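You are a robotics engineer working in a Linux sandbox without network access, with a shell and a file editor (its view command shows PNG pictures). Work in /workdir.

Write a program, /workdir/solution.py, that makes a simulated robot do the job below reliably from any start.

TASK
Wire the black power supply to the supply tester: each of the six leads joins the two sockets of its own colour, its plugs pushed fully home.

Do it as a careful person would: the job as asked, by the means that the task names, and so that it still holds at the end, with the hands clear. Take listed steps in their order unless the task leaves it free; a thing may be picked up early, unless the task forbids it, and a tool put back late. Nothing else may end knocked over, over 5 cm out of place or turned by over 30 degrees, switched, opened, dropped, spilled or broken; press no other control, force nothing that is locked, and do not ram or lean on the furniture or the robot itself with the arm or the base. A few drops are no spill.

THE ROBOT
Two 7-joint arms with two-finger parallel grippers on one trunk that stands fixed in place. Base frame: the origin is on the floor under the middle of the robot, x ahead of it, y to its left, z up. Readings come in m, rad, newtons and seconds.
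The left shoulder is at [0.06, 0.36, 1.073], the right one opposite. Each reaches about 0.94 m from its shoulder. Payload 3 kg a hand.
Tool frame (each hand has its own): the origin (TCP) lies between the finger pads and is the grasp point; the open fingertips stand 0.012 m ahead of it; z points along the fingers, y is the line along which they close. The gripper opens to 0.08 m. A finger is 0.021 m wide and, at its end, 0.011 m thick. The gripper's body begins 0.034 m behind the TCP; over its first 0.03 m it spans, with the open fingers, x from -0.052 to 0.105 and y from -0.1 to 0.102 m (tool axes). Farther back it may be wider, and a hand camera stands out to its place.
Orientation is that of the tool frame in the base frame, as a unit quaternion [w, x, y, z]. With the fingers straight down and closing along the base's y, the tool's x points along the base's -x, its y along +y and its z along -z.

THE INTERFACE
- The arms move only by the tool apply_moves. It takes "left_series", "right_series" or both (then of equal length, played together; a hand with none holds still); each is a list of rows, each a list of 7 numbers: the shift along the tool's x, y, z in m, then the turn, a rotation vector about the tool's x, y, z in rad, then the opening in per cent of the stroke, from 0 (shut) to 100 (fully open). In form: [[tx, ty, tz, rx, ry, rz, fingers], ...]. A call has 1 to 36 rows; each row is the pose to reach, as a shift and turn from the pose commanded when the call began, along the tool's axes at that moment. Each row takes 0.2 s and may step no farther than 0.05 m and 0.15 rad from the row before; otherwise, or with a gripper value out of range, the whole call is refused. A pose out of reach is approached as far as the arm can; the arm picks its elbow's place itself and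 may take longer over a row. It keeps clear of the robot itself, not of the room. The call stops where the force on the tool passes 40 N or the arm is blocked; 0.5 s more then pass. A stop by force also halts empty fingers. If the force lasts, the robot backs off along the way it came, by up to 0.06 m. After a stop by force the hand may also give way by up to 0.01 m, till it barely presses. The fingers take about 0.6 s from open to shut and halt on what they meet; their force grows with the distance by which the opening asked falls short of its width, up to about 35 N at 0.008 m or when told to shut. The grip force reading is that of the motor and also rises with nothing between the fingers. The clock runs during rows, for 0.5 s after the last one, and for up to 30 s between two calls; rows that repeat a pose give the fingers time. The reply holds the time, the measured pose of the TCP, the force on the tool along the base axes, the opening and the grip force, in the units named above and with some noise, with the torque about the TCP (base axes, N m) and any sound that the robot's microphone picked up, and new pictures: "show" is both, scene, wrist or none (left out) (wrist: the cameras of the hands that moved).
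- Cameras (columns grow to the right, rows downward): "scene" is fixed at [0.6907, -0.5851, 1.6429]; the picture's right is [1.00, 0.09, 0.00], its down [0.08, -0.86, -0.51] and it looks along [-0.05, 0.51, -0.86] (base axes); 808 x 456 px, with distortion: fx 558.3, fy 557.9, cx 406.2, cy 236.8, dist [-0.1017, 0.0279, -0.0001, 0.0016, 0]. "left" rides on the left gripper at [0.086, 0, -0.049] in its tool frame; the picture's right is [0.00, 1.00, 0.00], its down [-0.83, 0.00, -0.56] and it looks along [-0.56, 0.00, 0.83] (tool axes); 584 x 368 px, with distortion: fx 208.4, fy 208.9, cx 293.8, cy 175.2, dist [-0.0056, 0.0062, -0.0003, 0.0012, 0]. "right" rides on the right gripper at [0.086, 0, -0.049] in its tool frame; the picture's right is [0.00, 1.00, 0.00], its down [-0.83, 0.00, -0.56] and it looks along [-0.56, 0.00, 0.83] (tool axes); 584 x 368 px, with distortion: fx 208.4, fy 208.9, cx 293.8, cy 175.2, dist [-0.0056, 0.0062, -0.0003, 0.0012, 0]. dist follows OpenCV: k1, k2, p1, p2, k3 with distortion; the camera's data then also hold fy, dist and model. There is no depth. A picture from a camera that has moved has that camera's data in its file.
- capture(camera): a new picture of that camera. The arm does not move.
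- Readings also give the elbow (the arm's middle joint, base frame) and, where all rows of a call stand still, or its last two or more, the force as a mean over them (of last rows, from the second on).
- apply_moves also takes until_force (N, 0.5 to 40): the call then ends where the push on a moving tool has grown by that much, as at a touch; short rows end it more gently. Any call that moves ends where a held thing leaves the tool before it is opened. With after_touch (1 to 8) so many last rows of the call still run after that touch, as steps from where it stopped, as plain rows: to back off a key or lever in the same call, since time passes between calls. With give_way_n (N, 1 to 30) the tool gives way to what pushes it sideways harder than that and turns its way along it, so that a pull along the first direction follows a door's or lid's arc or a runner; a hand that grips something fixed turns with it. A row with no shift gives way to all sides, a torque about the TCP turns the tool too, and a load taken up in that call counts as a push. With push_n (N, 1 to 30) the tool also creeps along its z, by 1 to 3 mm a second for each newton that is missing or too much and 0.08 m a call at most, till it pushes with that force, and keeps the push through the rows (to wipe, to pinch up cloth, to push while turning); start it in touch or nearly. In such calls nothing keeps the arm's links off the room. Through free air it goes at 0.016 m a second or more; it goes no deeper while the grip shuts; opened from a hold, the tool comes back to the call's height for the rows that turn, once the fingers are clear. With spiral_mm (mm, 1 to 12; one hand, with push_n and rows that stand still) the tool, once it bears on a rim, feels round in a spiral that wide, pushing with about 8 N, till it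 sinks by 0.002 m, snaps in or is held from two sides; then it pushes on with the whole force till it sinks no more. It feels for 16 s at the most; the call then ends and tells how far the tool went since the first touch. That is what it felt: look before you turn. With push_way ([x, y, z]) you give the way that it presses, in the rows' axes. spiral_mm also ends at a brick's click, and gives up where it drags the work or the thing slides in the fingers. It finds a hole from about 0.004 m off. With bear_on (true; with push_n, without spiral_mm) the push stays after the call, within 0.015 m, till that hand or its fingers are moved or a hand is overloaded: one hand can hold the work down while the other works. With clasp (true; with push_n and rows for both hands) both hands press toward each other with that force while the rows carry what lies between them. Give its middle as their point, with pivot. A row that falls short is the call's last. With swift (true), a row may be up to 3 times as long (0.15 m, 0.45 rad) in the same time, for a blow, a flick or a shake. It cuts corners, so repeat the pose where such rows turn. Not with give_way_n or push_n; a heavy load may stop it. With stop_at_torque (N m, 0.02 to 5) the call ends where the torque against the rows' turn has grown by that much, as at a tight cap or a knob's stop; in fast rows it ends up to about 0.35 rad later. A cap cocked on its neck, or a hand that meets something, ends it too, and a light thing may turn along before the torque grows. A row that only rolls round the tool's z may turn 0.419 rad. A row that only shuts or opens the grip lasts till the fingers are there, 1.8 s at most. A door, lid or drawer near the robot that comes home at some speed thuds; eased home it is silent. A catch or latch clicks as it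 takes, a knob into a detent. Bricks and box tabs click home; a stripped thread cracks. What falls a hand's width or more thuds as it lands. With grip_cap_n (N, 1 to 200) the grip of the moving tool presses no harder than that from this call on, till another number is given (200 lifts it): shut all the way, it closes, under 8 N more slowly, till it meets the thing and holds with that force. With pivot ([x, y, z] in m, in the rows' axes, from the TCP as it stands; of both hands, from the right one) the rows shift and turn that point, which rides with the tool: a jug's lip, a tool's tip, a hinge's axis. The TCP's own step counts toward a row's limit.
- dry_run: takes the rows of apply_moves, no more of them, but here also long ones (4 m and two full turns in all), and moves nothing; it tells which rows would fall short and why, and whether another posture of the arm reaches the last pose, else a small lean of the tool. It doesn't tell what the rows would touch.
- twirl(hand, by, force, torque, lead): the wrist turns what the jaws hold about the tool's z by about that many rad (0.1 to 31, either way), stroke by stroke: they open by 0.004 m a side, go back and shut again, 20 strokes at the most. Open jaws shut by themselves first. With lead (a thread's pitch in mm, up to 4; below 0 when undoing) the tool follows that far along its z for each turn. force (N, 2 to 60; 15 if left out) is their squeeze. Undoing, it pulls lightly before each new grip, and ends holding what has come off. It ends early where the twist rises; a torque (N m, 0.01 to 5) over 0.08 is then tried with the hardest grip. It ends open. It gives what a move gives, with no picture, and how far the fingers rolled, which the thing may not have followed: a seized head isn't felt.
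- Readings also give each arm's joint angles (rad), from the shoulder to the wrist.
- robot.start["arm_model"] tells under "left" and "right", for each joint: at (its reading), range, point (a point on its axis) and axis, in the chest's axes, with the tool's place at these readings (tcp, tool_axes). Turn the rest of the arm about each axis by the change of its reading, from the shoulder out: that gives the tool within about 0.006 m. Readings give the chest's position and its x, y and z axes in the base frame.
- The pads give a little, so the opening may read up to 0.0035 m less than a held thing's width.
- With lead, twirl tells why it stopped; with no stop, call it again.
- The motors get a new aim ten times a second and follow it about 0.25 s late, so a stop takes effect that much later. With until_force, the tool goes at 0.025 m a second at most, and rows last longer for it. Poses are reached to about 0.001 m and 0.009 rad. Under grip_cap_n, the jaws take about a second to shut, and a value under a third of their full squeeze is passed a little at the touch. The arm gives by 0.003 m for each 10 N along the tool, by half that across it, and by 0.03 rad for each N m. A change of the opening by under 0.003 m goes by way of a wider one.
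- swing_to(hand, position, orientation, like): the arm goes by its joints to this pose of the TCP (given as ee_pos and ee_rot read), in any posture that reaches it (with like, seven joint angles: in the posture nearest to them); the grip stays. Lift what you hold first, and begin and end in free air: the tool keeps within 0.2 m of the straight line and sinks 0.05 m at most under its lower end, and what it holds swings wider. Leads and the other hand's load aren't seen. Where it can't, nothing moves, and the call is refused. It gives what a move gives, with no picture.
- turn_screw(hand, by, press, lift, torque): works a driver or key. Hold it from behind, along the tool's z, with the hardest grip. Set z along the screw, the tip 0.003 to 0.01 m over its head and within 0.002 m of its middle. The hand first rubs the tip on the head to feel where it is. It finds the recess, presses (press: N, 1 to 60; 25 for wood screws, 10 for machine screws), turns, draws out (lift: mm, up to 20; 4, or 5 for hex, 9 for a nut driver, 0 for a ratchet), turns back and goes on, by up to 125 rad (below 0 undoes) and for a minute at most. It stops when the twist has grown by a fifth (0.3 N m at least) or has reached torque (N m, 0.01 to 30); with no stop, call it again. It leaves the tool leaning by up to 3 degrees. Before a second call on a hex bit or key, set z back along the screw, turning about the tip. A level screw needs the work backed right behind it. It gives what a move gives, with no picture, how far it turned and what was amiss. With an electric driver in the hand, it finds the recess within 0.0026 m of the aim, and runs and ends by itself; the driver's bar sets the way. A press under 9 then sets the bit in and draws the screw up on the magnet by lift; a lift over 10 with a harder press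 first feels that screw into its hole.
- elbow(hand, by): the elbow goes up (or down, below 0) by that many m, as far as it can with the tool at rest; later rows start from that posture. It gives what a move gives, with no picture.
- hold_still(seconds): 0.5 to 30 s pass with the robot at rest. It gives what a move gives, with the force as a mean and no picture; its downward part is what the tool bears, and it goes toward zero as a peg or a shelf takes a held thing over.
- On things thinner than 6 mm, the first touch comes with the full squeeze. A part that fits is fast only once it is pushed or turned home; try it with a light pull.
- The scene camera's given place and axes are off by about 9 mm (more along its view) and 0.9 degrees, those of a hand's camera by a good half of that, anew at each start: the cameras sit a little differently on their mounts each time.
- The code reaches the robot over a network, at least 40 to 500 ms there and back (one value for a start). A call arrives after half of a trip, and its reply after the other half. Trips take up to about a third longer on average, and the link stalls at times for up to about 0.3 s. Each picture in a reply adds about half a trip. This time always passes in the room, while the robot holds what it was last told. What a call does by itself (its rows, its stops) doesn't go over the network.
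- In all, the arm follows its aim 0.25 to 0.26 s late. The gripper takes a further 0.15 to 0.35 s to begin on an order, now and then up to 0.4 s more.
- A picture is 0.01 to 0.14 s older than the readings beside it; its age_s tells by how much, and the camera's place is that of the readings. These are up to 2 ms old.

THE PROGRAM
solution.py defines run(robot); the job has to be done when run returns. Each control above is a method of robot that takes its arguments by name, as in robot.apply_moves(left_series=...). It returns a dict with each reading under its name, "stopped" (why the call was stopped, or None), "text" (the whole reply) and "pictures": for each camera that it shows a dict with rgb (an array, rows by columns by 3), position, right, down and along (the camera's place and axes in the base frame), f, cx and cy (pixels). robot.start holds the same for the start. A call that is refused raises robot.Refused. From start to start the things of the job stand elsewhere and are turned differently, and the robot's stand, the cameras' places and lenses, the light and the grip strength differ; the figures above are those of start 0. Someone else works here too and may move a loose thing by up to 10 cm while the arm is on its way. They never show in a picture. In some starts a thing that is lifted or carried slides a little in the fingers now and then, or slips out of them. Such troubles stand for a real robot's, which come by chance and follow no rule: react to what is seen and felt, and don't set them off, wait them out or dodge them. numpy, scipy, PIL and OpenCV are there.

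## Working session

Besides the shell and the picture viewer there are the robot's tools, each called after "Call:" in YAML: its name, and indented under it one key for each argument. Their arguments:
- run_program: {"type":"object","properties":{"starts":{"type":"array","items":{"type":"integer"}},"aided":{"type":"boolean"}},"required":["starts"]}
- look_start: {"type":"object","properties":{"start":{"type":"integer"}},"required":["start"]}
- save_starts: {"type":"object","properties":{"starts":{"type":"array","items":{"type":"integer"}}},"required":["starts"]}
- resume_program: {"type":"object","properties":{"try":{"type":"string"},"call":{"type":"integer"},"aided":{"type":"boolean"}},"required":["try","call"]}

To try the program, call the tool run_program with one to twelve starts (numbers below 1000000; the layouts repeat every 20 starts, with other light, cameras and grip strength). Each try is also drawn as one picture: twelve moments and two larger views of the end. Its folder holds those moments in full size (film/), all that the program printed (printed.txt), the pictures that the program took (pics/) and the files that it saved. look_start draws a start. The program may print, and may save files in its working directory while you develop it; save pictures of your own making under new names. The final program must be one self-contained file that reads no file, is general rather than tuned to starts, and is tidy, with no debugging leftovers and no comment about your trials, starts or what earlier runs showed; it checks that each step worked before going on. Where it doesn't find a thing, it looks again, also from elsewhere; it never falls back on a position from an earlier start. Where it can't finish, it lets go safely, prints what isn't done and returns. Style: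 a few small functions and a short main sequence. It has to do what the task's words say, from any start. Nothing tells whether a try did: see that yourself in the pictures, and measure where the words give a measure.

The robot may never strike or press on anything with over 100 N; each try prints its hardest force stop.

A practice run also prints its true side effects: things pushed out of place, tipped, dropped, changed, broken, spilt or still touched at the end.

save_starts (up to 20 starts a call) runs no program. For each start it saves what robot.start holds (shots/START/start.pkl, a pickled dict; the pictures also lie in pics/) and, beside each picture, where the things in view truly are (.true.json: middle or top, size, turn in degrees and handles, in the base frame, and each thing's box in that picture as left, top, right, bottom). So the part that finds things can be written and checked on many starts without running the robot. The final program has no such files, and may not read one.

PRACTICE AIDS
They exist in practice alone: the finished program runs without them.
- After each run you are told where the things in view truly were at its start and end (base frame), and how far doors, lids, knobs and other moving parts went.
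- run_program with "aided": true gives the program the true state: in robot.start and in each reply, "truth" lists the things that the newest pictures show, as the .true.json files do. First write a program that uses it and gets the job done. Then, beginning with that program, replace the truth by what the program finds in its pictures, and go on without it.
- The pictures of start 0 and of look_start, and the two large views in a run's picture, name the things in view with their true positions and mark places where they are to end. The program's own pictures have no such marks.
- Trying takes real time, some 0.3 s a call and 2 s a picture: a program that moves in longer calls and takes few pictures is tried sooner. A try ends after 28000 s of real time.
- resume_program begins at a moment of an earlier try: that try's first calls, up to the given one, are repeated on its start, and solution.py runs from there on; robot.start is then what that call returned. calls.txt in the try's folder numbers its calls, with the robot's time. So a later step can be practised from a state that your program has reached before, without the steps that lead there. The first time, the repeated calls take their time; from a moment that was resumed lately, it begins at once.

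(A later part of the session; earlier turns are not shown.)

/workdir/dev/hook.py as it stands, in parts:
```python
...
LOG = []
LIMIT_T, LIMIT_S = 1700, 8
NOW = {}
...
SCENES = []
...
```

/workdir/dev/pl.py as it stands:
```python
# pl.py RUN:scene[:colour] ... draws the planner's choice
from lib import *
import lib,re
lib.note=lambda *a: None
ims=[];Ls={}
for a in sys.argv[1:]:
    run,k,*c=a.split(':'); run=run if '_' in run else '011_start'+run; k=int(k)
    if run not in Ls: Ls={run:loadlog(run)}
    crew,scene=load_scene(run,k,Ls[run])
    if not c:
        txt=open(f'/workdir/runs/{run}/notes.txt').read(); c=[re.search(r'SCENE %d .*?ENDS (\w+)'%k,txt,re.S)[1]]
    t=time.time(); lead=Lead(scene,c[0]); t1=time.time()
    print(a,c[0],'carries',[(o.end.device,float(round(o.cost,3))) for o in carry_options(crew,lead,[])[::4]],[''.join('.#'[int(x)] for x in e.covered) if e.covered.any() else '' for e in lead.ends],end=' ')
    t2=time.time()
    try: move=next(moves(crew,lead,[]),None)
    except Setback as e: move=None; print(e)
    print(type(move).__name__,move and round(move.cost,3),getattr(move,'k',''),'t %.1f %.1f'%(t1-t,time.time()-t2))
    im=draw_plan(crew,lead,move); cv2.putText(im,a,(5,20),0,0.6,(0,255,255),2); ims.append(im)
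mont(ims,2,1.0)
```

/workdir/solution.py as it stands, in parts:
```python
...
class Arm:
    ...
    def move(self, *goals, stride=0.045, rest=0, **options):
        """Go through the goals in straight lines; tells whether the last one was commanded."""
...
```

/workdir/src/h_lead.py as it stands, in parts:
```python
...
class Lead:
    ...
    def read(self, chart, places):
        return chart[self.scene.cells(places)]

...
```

View /workdir/v/a.png

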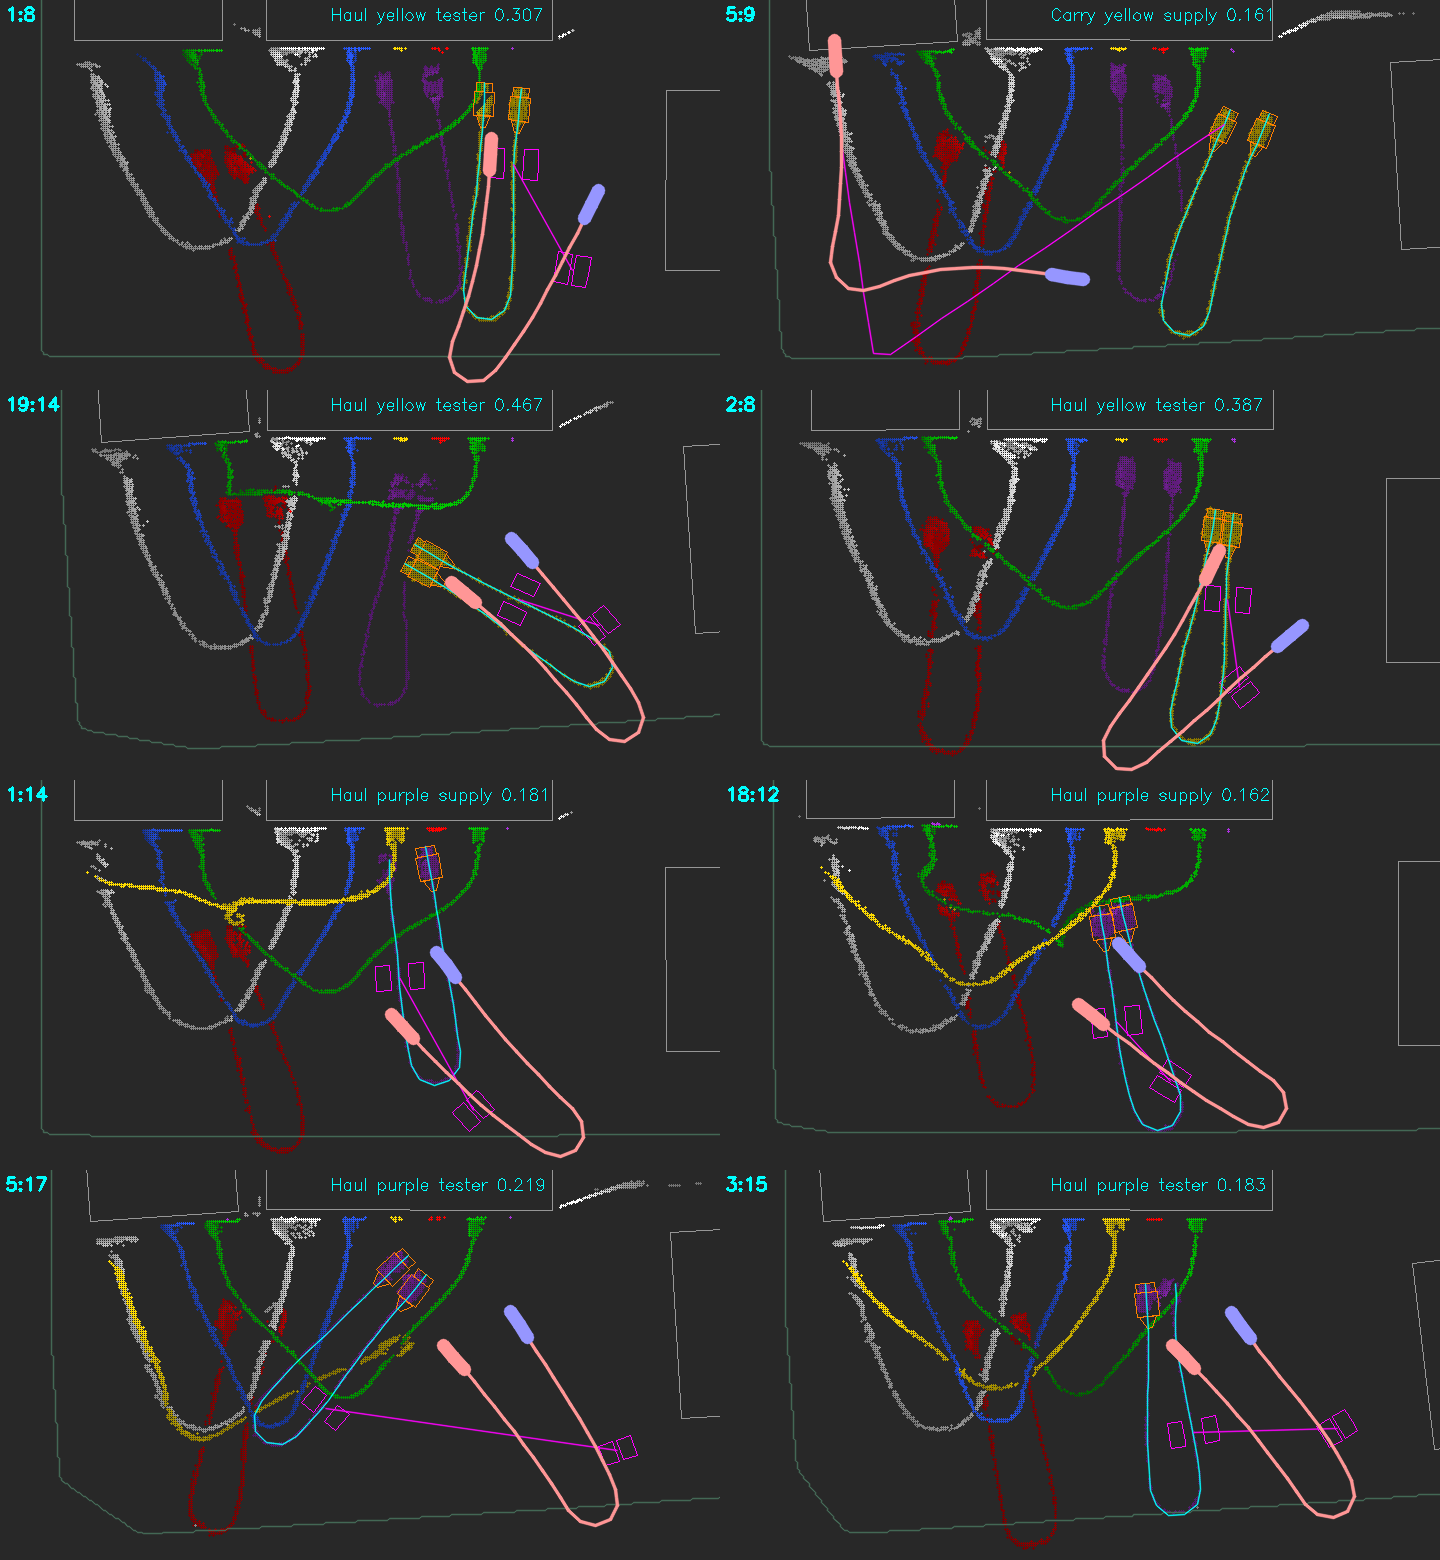

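```bash
cd /workdir/dev; timeout 560 python3 pl.py 1:18 18:15 2:17 3:23 5:10 19:16 16:12 14:4
```

```text
1:18 red carries [] ['', '#.......#....#..................'] Haul 0.247 23 t 4.6 6.4
18:15 red carries [] ['.#..........###..#..............', '......##....#..##...............'] Haul 0.246 27 t 4.5 5.7
2:17 red carries [] ['.....###........#...............', '.............#..................'] Haul 0.276 21 t 4.4 5.4
3:23 red carries [] ['........##..##..................', '......###.......................'] Haul 0.269 19 t 5.1 7.3
5:10 yellow carries [] ['###..............###......#.....................'] Haul 0.896 8 t 1.0 4.0
19:16 yellow carries [] ['..................##........#...................'] Haul 0.654 8 t 0.7 3.9
16:12 yellow carries [] ['.........######..........#......................'] Haul 0.742 27 t 0.9 3.6
14:4 blue carries [] ['#..............##...............................'] Haul 0.438 23 t 1.1 3.8
```

View /workdir/v/a.png

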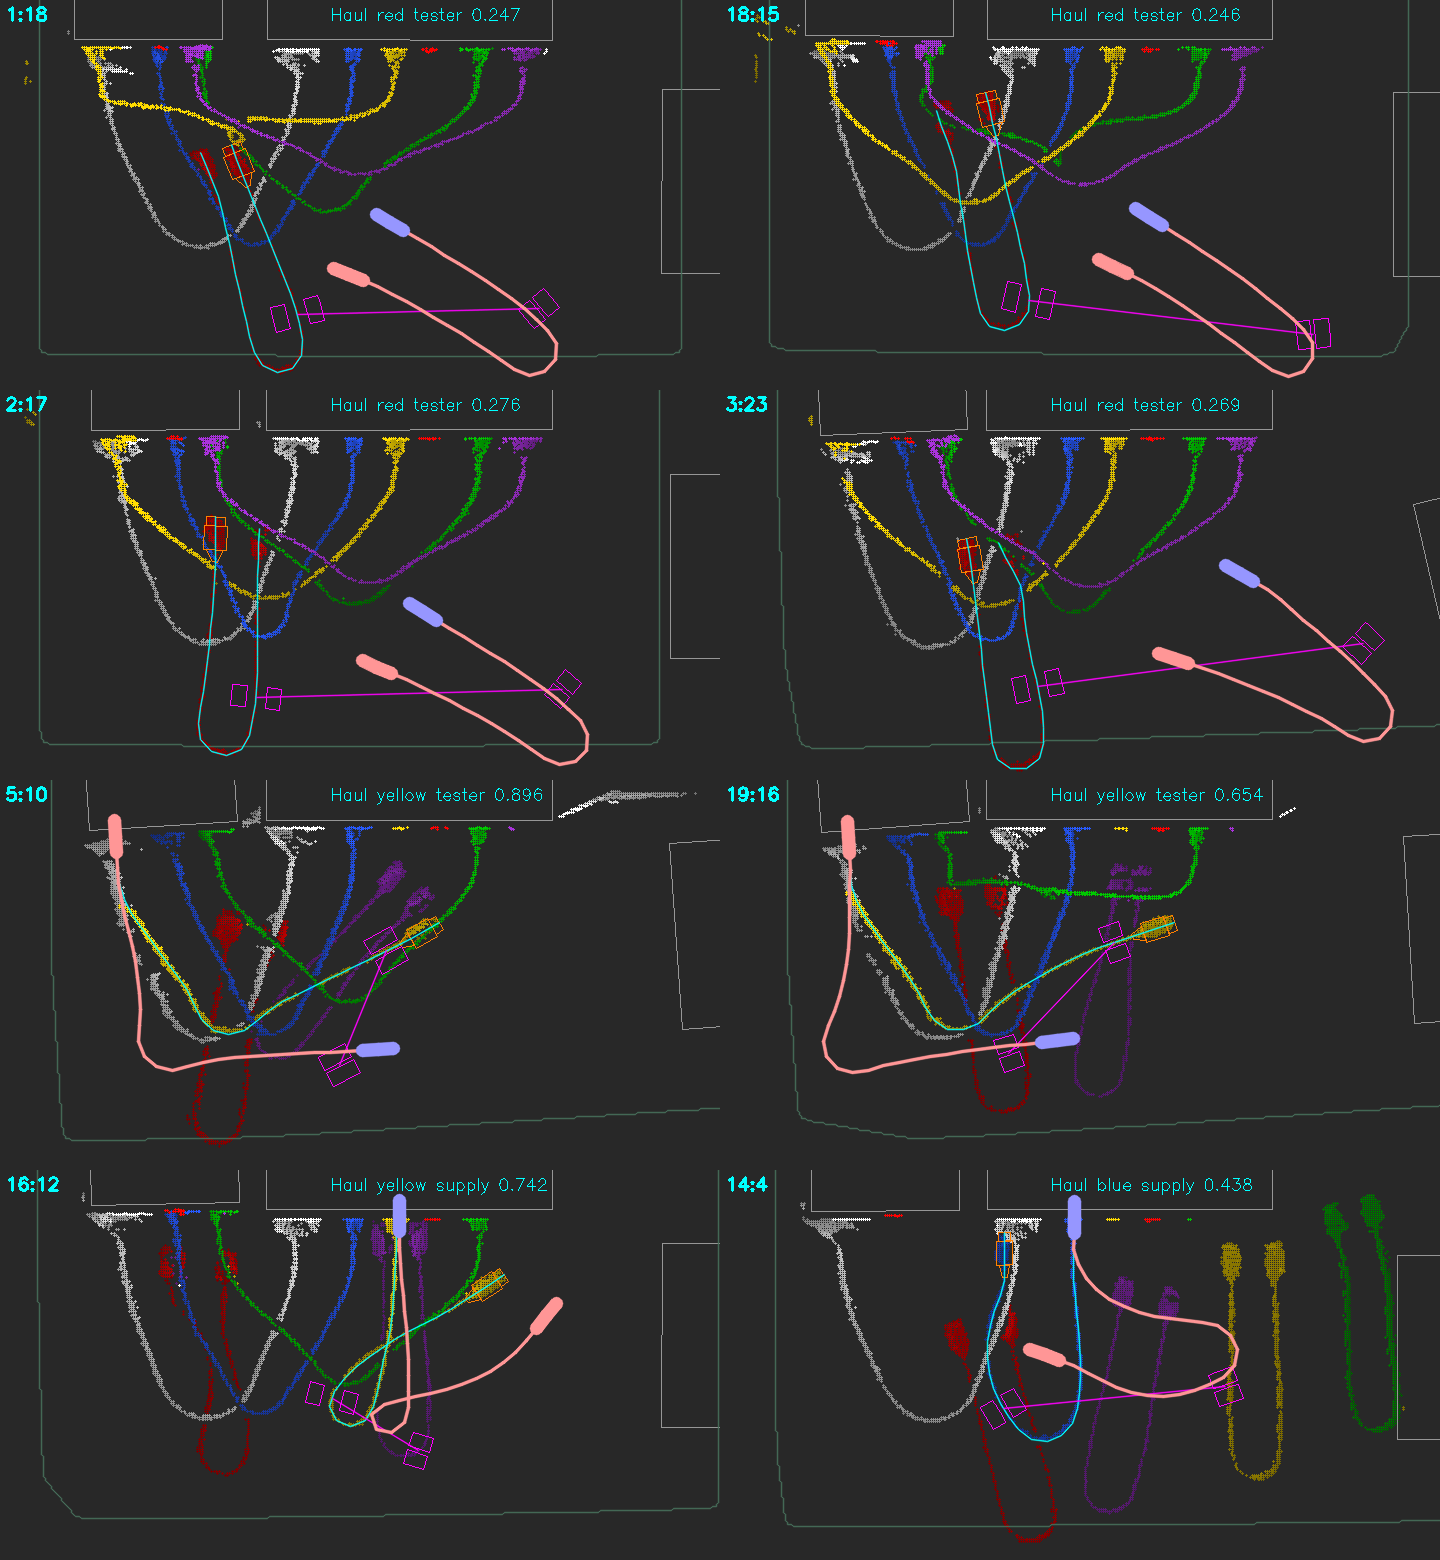

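```bash
cd /workdir; cat >> dev/hook.py <<'E'
def plan_note(move):
    SCENES[-1]['move'] = dict(move._asdict(), end=tuple(move.end), kind=type(move).__name__)
E
sed -i 's/LIMIT_T, LIMIT_S = 1700, 8/LIMIT_T, LIMIT_S = 2100, 8/' dev/hook.py; dev/mk; python3 -c "import ast;ast.parse(open('solution.py').read())"; python3 -m pyflakes solution.py 2>/dev/null | head
```

```text
(no output)
```

Call:
run_program:
  starts: [0,5,6,9,11,19]
  aided: true

```text
start 0: the program ran to its end; ended at 2078 s after 838 calls; force stops 4, the hardest at 40 N; side effects: psu red a on the floor; psu red b on the floor; picture: runs/017_start0/film.png
truly, at the start (base frame, m): white lead middle [0.411, 0.011, 0.744]; white plug middle [0.492, 0.112, 0.747], turned -54.0 degrees; white plug middle [0.533, 0.056, 0.747], turned -54.0 degrees; red lead middle [0.492, -0.114, 0.745]; red plug middle [0.549, -0.003, 0.747], turned -36.0 degrees; red plug middle [0.57, -0.021, 0.748], turned -29.0 degrees; blue lead middle [0.533, -0.125, 0.745]; blue plug middle [0.636, -0.053, 0.747], turned -64.0 degrees; blue plug middle [0.648, -0.089, 0.747], turned -61.0 degrees; purple lead middle [0.671, -0.201, 0.743]; purple plug middle [0.725, -0.088, 0.747], turned -36.0 degrees; purple plug middle [0.763, -0.116, 0.747], turned -36.0 degrees; yellow lead middle [0.739, -0.285, 0.743]; yellow plug middle [0.789, -0.171, 0.747], turned -34.0 degrees; yellow plug middle [0.826, -0.195, 0.747], turned -34.0 degrees; green lead middle [0.817, -0.351, 0.743]
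truly, at the end (base frame, m): white lead middle [0.551, -0.022, 0.756]; white plug middle [0.569, 0.127, 0.766], turned -42.0 degrees; white plug middle [0.698, 0.0, 0.775], turned -45.0 degrees; red lead middle [0.675, -0.497, 0.004]; red plug middle [0.649, -0.382, 0.007], turned 2.0 degrees; red plug middle [0.61, -0.417, 0.008], turned 61.0 degrees; blue lead middle [0.596, -0.057, 0.758]; blue plug middle [0.61, 0.088, 0.766], turned -44.0 degrees; blue plug middle [0.738, -0.04, 0.776], turned -45.0 degrees; purple lead middle [0.684, -0.109, 0.775]; purple plug middle [0.635, 0.063, 0.806], turned -44.0 degrees; purple plug middle [0.857, -0.159, 0.776], turned -45.0 degrees; yellow lead middle [0.598, -0.036, 0.776]; yellow plug middle [0.567, 0.13, 0.806], turned -44.0 degrees; yellow plug middle [0.767, -0.07, 0.776], turned -46.0 degrees; green lead middle [0.658, -0.102, 0.762]

start 5: the program ran to its end; ended at 2101 s after 893 calls; force stops 1, the hardest at 40 N; side effects: none; picture: runs/017_start5/film.png
truly, at the start (base frame, m): white lead middle [0.365, -0.036, 0.744]; white plug middle [0.451, 0.062, 0.747], turned -57.0 degrees; white plug middle [0.489, 0.004, 0.747], turned -57.0 degrees; red lead middle [0.408, -0.164, 0.743]; red plug middle [0.5, -0.079, 0.747], turned -58.0 degrees; red plug middle [0.525, -0.119, 0.747], turned -58.0 degrees; blue lead middle [0.527, -0.223, 0.743]; blue plug middle [0.59, -0.117, 0.747], turned -40.0 degrees; blue plug middle [0.621, -0.142, 0.747], turned -40.0 degrees; purple lead middle [0.591, -0.288, 0.745]; purple plug middle [0.648, -0.173, 0.747], turned -36.0 degrees; purple plug middle [0.681, -0.207, 0.747], turned -36.0 degrees; yellow lead middle [0.61,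 -0.353, 0.745]; yellow plug middle [0.7, -0.273, 0.748], turned -59.0 degrees; yellow plug middle [0.726, -0.301, 0.747], turned -57.0 degrees; green lead middle [0.685, -0.466, 0.743]
truly, at the end (base frame, m): white lead middle [0.476, -0.089, 0.755]; white plug middle [0.494, 0.062, 0.766], turned -44.0 degrees; white plug middle [0.623, -0.071, 0.775], turned -45.0 degrees; red lead middle [0.438, -0.096, 0.76]; red plug middle [0.525, 0.031, 0.807], turned -45.0 degrees; red plug middle [0.559, -0.159, 0.747], turned -79.0 degrees; blue lead middle [0.52, -0.126, 0.758]; blue plug middle [0.534, 0.022, 0.766], turned -44.0 degrees; blue plug middle [0.663, -0.11, 0.776], turned -47.0 degrees; purple lead middle [0.62, -0.408, 0.743]; purple plug middle [0.582, -0.258, 0.747], turned 5.0 degrees; purple plug middle [0.696, -0.329, 0.751], turned -4.0 degrees; yellow lead middle [0.482, -0.129, 0.765]; yellow plug middle [0.492, 0.064, 0.806], turned -43.0 degrees; yellow plug middle [0.608, -0.271, 0.749], turned -88.0 degrees; green lead middle [0.586, -0.173, 0.761]

start 6: the program ran to its end; ended at 2101 s after 966 calls; force stops 0; side effects: none; picture: runs/017_start6/film.png
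truly, at the start (base frame, m): white lead middle [0.435, -0.02, 0.744]; white plug middle [0.475, 0.103, 0.747], turned -33.0 degrees; white plug middle [0.532, 0.065, 0.747], turned -33.0 degrees; red lead middle [0.51, -0.085, 0.745]; red plug middle [0.575, 0.025, 0.747], turned -38.0 degrees; red plug middle [0.599, -0.004, 0.747], turned -37.0 degrees; blue lead middle [0.532, -0.144, 0.745]; blue plug middle [0.627, -0.078, 0.748], turned -68.0 degrees; blue plug middle [0.648, -0.09, 0.747], turned -60.0 degrees; purple lead middle [0.638, -0.229, 0.743]; purple plug middle [0.695, -0.117, 0.747], turned -38.0 degrees; purple plug middle [0.732, -0.146, 0.747], turned -38.0 degrees; yellow lead middle [0.707, -0.297, 0.743]; yellow plug middle [0.765, -0.187, 0.747], turned -38.0 degrees; yellow plug middle [0.799, -0.214, 0.747], turned -38.0 degrees; green lead middle [0.796, -0.346, 0.743]
truly, at the end (base frame, m): white lead middle [0.543, -0.014, 0.756]; white plug middle [0.564, 0.134, 0.766], turned -44.0 degrees; white plug middle [0.693, 0.002, 0.775], turned -49.0 degrees; red lead middle [0.62, -0.064, 0.778]; red plug middle [0.595, 0.102, 0.806], turned -45.0 degrees; red plug middle [0.785, -0.104, 0.777], turned -51.0 degrees; blue lead middle [0.596, -0.054, 0.755]; blue plug middle [0.604, 0.093, 0.767], turned -42.0 degrees; blue plug middle [0.731, -0.041, 0.776], turned -49.0 degrees; purple lead middle [0.67, -0.262, 0.746]; purple plug middle [0.782, -0.262, 0.749], turned 100.0 degrees; purple plug middle [0.796, -0.289, 0.747], turned 67.0 degrees; yellow lead middle [0.588, -0.033, 0.777]; yellow plug middle [0.562, 0.136, 0.806], turned -43.0 degrees; yellow plug middle [0.758, -0.072, 0.776], turned -51.0 degrees; green lead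 middle [0.648, -0.105, 0.761]

start 9: the program ran to its end; ended at 1458 s after 685 calls; force stops 0; side effects: none; picture: runs/017_start9/film.png
truly, at the start (base frame, m): white lead middle [0.429, -0.012, 0.744]; white plug middle [0.48, 0.106, 0.747], turned -39.0 degrees; white plug middle [0.534, 0.063, 0.747], turned -39.0 degrees; red lead middle [0.483, -0.129, 0.743]; red plug middle [0.544, -0.02, 0.747], turned -40.0 degrees; red plug middle [0.58, -0.05, 0.747], turned -40.0 degrees; blue lead middle [0.572, -0.181, 0.743]; blue plug middle [0.624, -0.069, 0.747], turned -34.0 degrees; blue plug middle [0.657, -0.091, 0.747], turned -34.0 degrees; purple lead middle [0.646, -0.195, 0.743]; purple plug middle [0.715, -0.091, 0.747], turned -44.0 degrees; purple plug middle [0.749, -0.124, 0.747], turned -44.0 degrees; yellow lead middle [0.71, -0.244, 0.743]; yellow plug middle [0.795, -0.153, 0.747], turned -53.0 degrees; yellow plug middle [0.821, -0.188, 0.747], turned -53.0 degrees; green lead middle [0.701, -0.347, 0.743]
truly, at the end (base frame, m): white lead middle [0.548, -0.018, 0.755]; white plug middle [0.565, 0.132, 0.766], turned -44.0 degrees; white plug middle [0.697, -0.001, 0.775], turned -46.0 degrees; red lead middle [0.627, -0.067, 0.775]; red plug middle [0.597, 0.101, 0.806], turned -45.0 degrees; red plug middle [0.795, -0.102, 0.776], turned -46.0 degrees; blue lead middle [0.59, -0.054, 0.757]; blue plug middle [0.605, 0.093, 0.766], turned -44.0 degrees; blue plug middle [0.736, -0.041, 0.776], turned -48.0 degrees; purple lead middle [0.68, -0.105, 0.774]; purple plug middle [0.631, 0.067, 0.806], turned -45.0 degrees; purple plug middle [0.853, -0.162, 0.776], turned -47.0 degrees; yellow lead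 middle [0.597, -0.03, 0.774]; yellow plug middle [0.563, 0.135, 0.806], turned -45.0 degrees; yellow plug middle [0.766, -0.072, 0.776], turned -47.0 degrees; green lead middle [0.66, -0.099, 0.76]

start 11: the program ran to its end; ended at 2101 s after 997 calls; force stops 0; side effects: none; picture: runs/017_start11/film.png
truly, at the start (base frame, m): white lead middle [0.395, -0.094, 0.744]; white plug middle [0.477, 0.006, 0.747], turned -55.0 degrees; white plug middle [0.517, -0.051, 0.747], turned -55.0 degrees; red lead middle [0.507, -0.17, 0.743]; red plug middle [0.581, -0.068, 0.747], turned -47.0 degrees; red plug middle [0.613, -0.103, 0.747], turned -47.0 degrees; blue lead middle [0.581, -0.256, 0.745]; blue plug middle [0.646, -0.147, 0.747], turned -36.0 degrees; blue plug middle [0.656, -0.165, 0.748], turned -30.0 degrees; purple lead middle [0.641, -0.273, 0.745]; purple plug middle [0.723, -0.186, 0.747], turned -55.0 degrees; purple plug middle [0.757, -0.216, 0.747], turned -55.0 degrees; yellow lead middle [0.714, -0.333, 0.743]; yellow plug middle [0.794, -0.238, 0.747], turned -50.0 degrees; yellow plug middle [0.822, -0.271, 0.747], turned -50.0 degrees; green lead middle [0.725, -0.409, 0.743]
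truly, at the end (base frame, m): white lead middle [0.534, -0.075, 0.755]; white plug middle [0.554, 0.073, 0.766], turned -44.0 degrees; white plug middle [0.681, -0.056, 0.775], turned -48.0 degrees; red lead middle [0.612, -0.128, 0.774]; red plug middle [0.586, 0.041, 0.806], turned -45.0 degrees; red plug middle [0.778, -0.159, 0.776], turned -47.0 degrees; blue lead middle [0.601, -0.13, 0.756]; blue plug middle [0.595, 0.031, 0.766], turned -38.0 degrees; blue plug middle [0.721, -0.1, 0.776], turned -42.0 degrees; purple lead middle [0.721, -0.312, 0.752]; purple plug middle [0.632, -0.185, 0.748], turned 19.0 degrees; purple plug middle [0.835, -0.221, 0.776], turned -47.0 degrees; yellow lead middle [0.58, -0.088, 0.775]; yellow plug middle [0.552, 0.075, 0.806], turned -45.0 degrees; yellow plug middle [0.749, -0.129, 0.776], turned -49.0 degrees; green lead middle [0.642, -0.159, 0.762]

start 19: the program ran to its end; ended at 1712 s after 781 calls; force stops 1, the hardest at 40 N; side effects: none; picture: runs/017_start19/film.png
truly, at the start (base frame, m): white lead middle [0.314, -0.047, 0.744]; white plug middle [0.417, 0.032, 0.747], turned -68.0 degrees; white plug middle [0.443, -0.032, 0.747], turned -68.0 degrees; red lead middle [0.451, -0.164, 0.743]; red plug middle [0.512, -0.055, 0.747], turned -40.0 degrees; red plug middle [0.548, -0.085, 0.747], turned -40.0 degrees; blue lead middle [0.523, -0.204, 0.743]; blue plug middle [0.595, -0.104, 0.747], turned -45.0 degrees; blue plug middle [0.623, -0.132, 0.747], turned -45.0 degrees; purple lead middle [0.555, -0.262, 0.743]; purple plug middle [0.639, -0.169, 0.747], turned -53.0 degrees; purple plug middle [0.667, -0.207, 0.747], turned -53.0 degrees; yellow lead middle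 [0.698, -0.389, 0.743]; yellow plug middle [0.711, -0.265, 0.747], turned -16.0 degrees; yellow plug middle [0.753, -0.277, 0.747], turned -16.0 degrees; green lead middle [0.854, -0.397, 0.777]
truly, at the end (base frame, m): white lead middle [0.466, -0.081, 0.756]; white plug middle [0.494, 0.062, 0.766], turned -45.0 degrees; white plug middle [0.611, -0.057, 0.776], turned -49.0 degrees; red lead middle [0.539, -0.135, 0.776]; red plug middle [0.526, 0.03, 0.806], turned -45.0 degrees; red plug middle [0.704, -0.163, 0.776], turned -49.0 degrees; blue lead middle [0.509, -0.121, 0.759]; blue plug middle [0.535, 0.022, 0.766], turned -44.0 degrees; blue plug middle [0.648, -0.1, 0.776], turned -49.0 degrees; purple lead middle [0.505, -0.142, 0.76]; purple plug middle [0.56, -0.003, 0.806], turned -45.0 degrees; purple plug middle [0.652, -0.2, 0.747], turned -88.0 degrees; yellow lead middle [0.537, -0.072, 0.782]; yellow plug middle [0.492, 0.064, 0.806], turned -45.0 degrees; yellow plug middle [0.676, -0.131, 0.776], turned -49.0 degrees; green lead middle [0.566, -0.169, 0.767]
```

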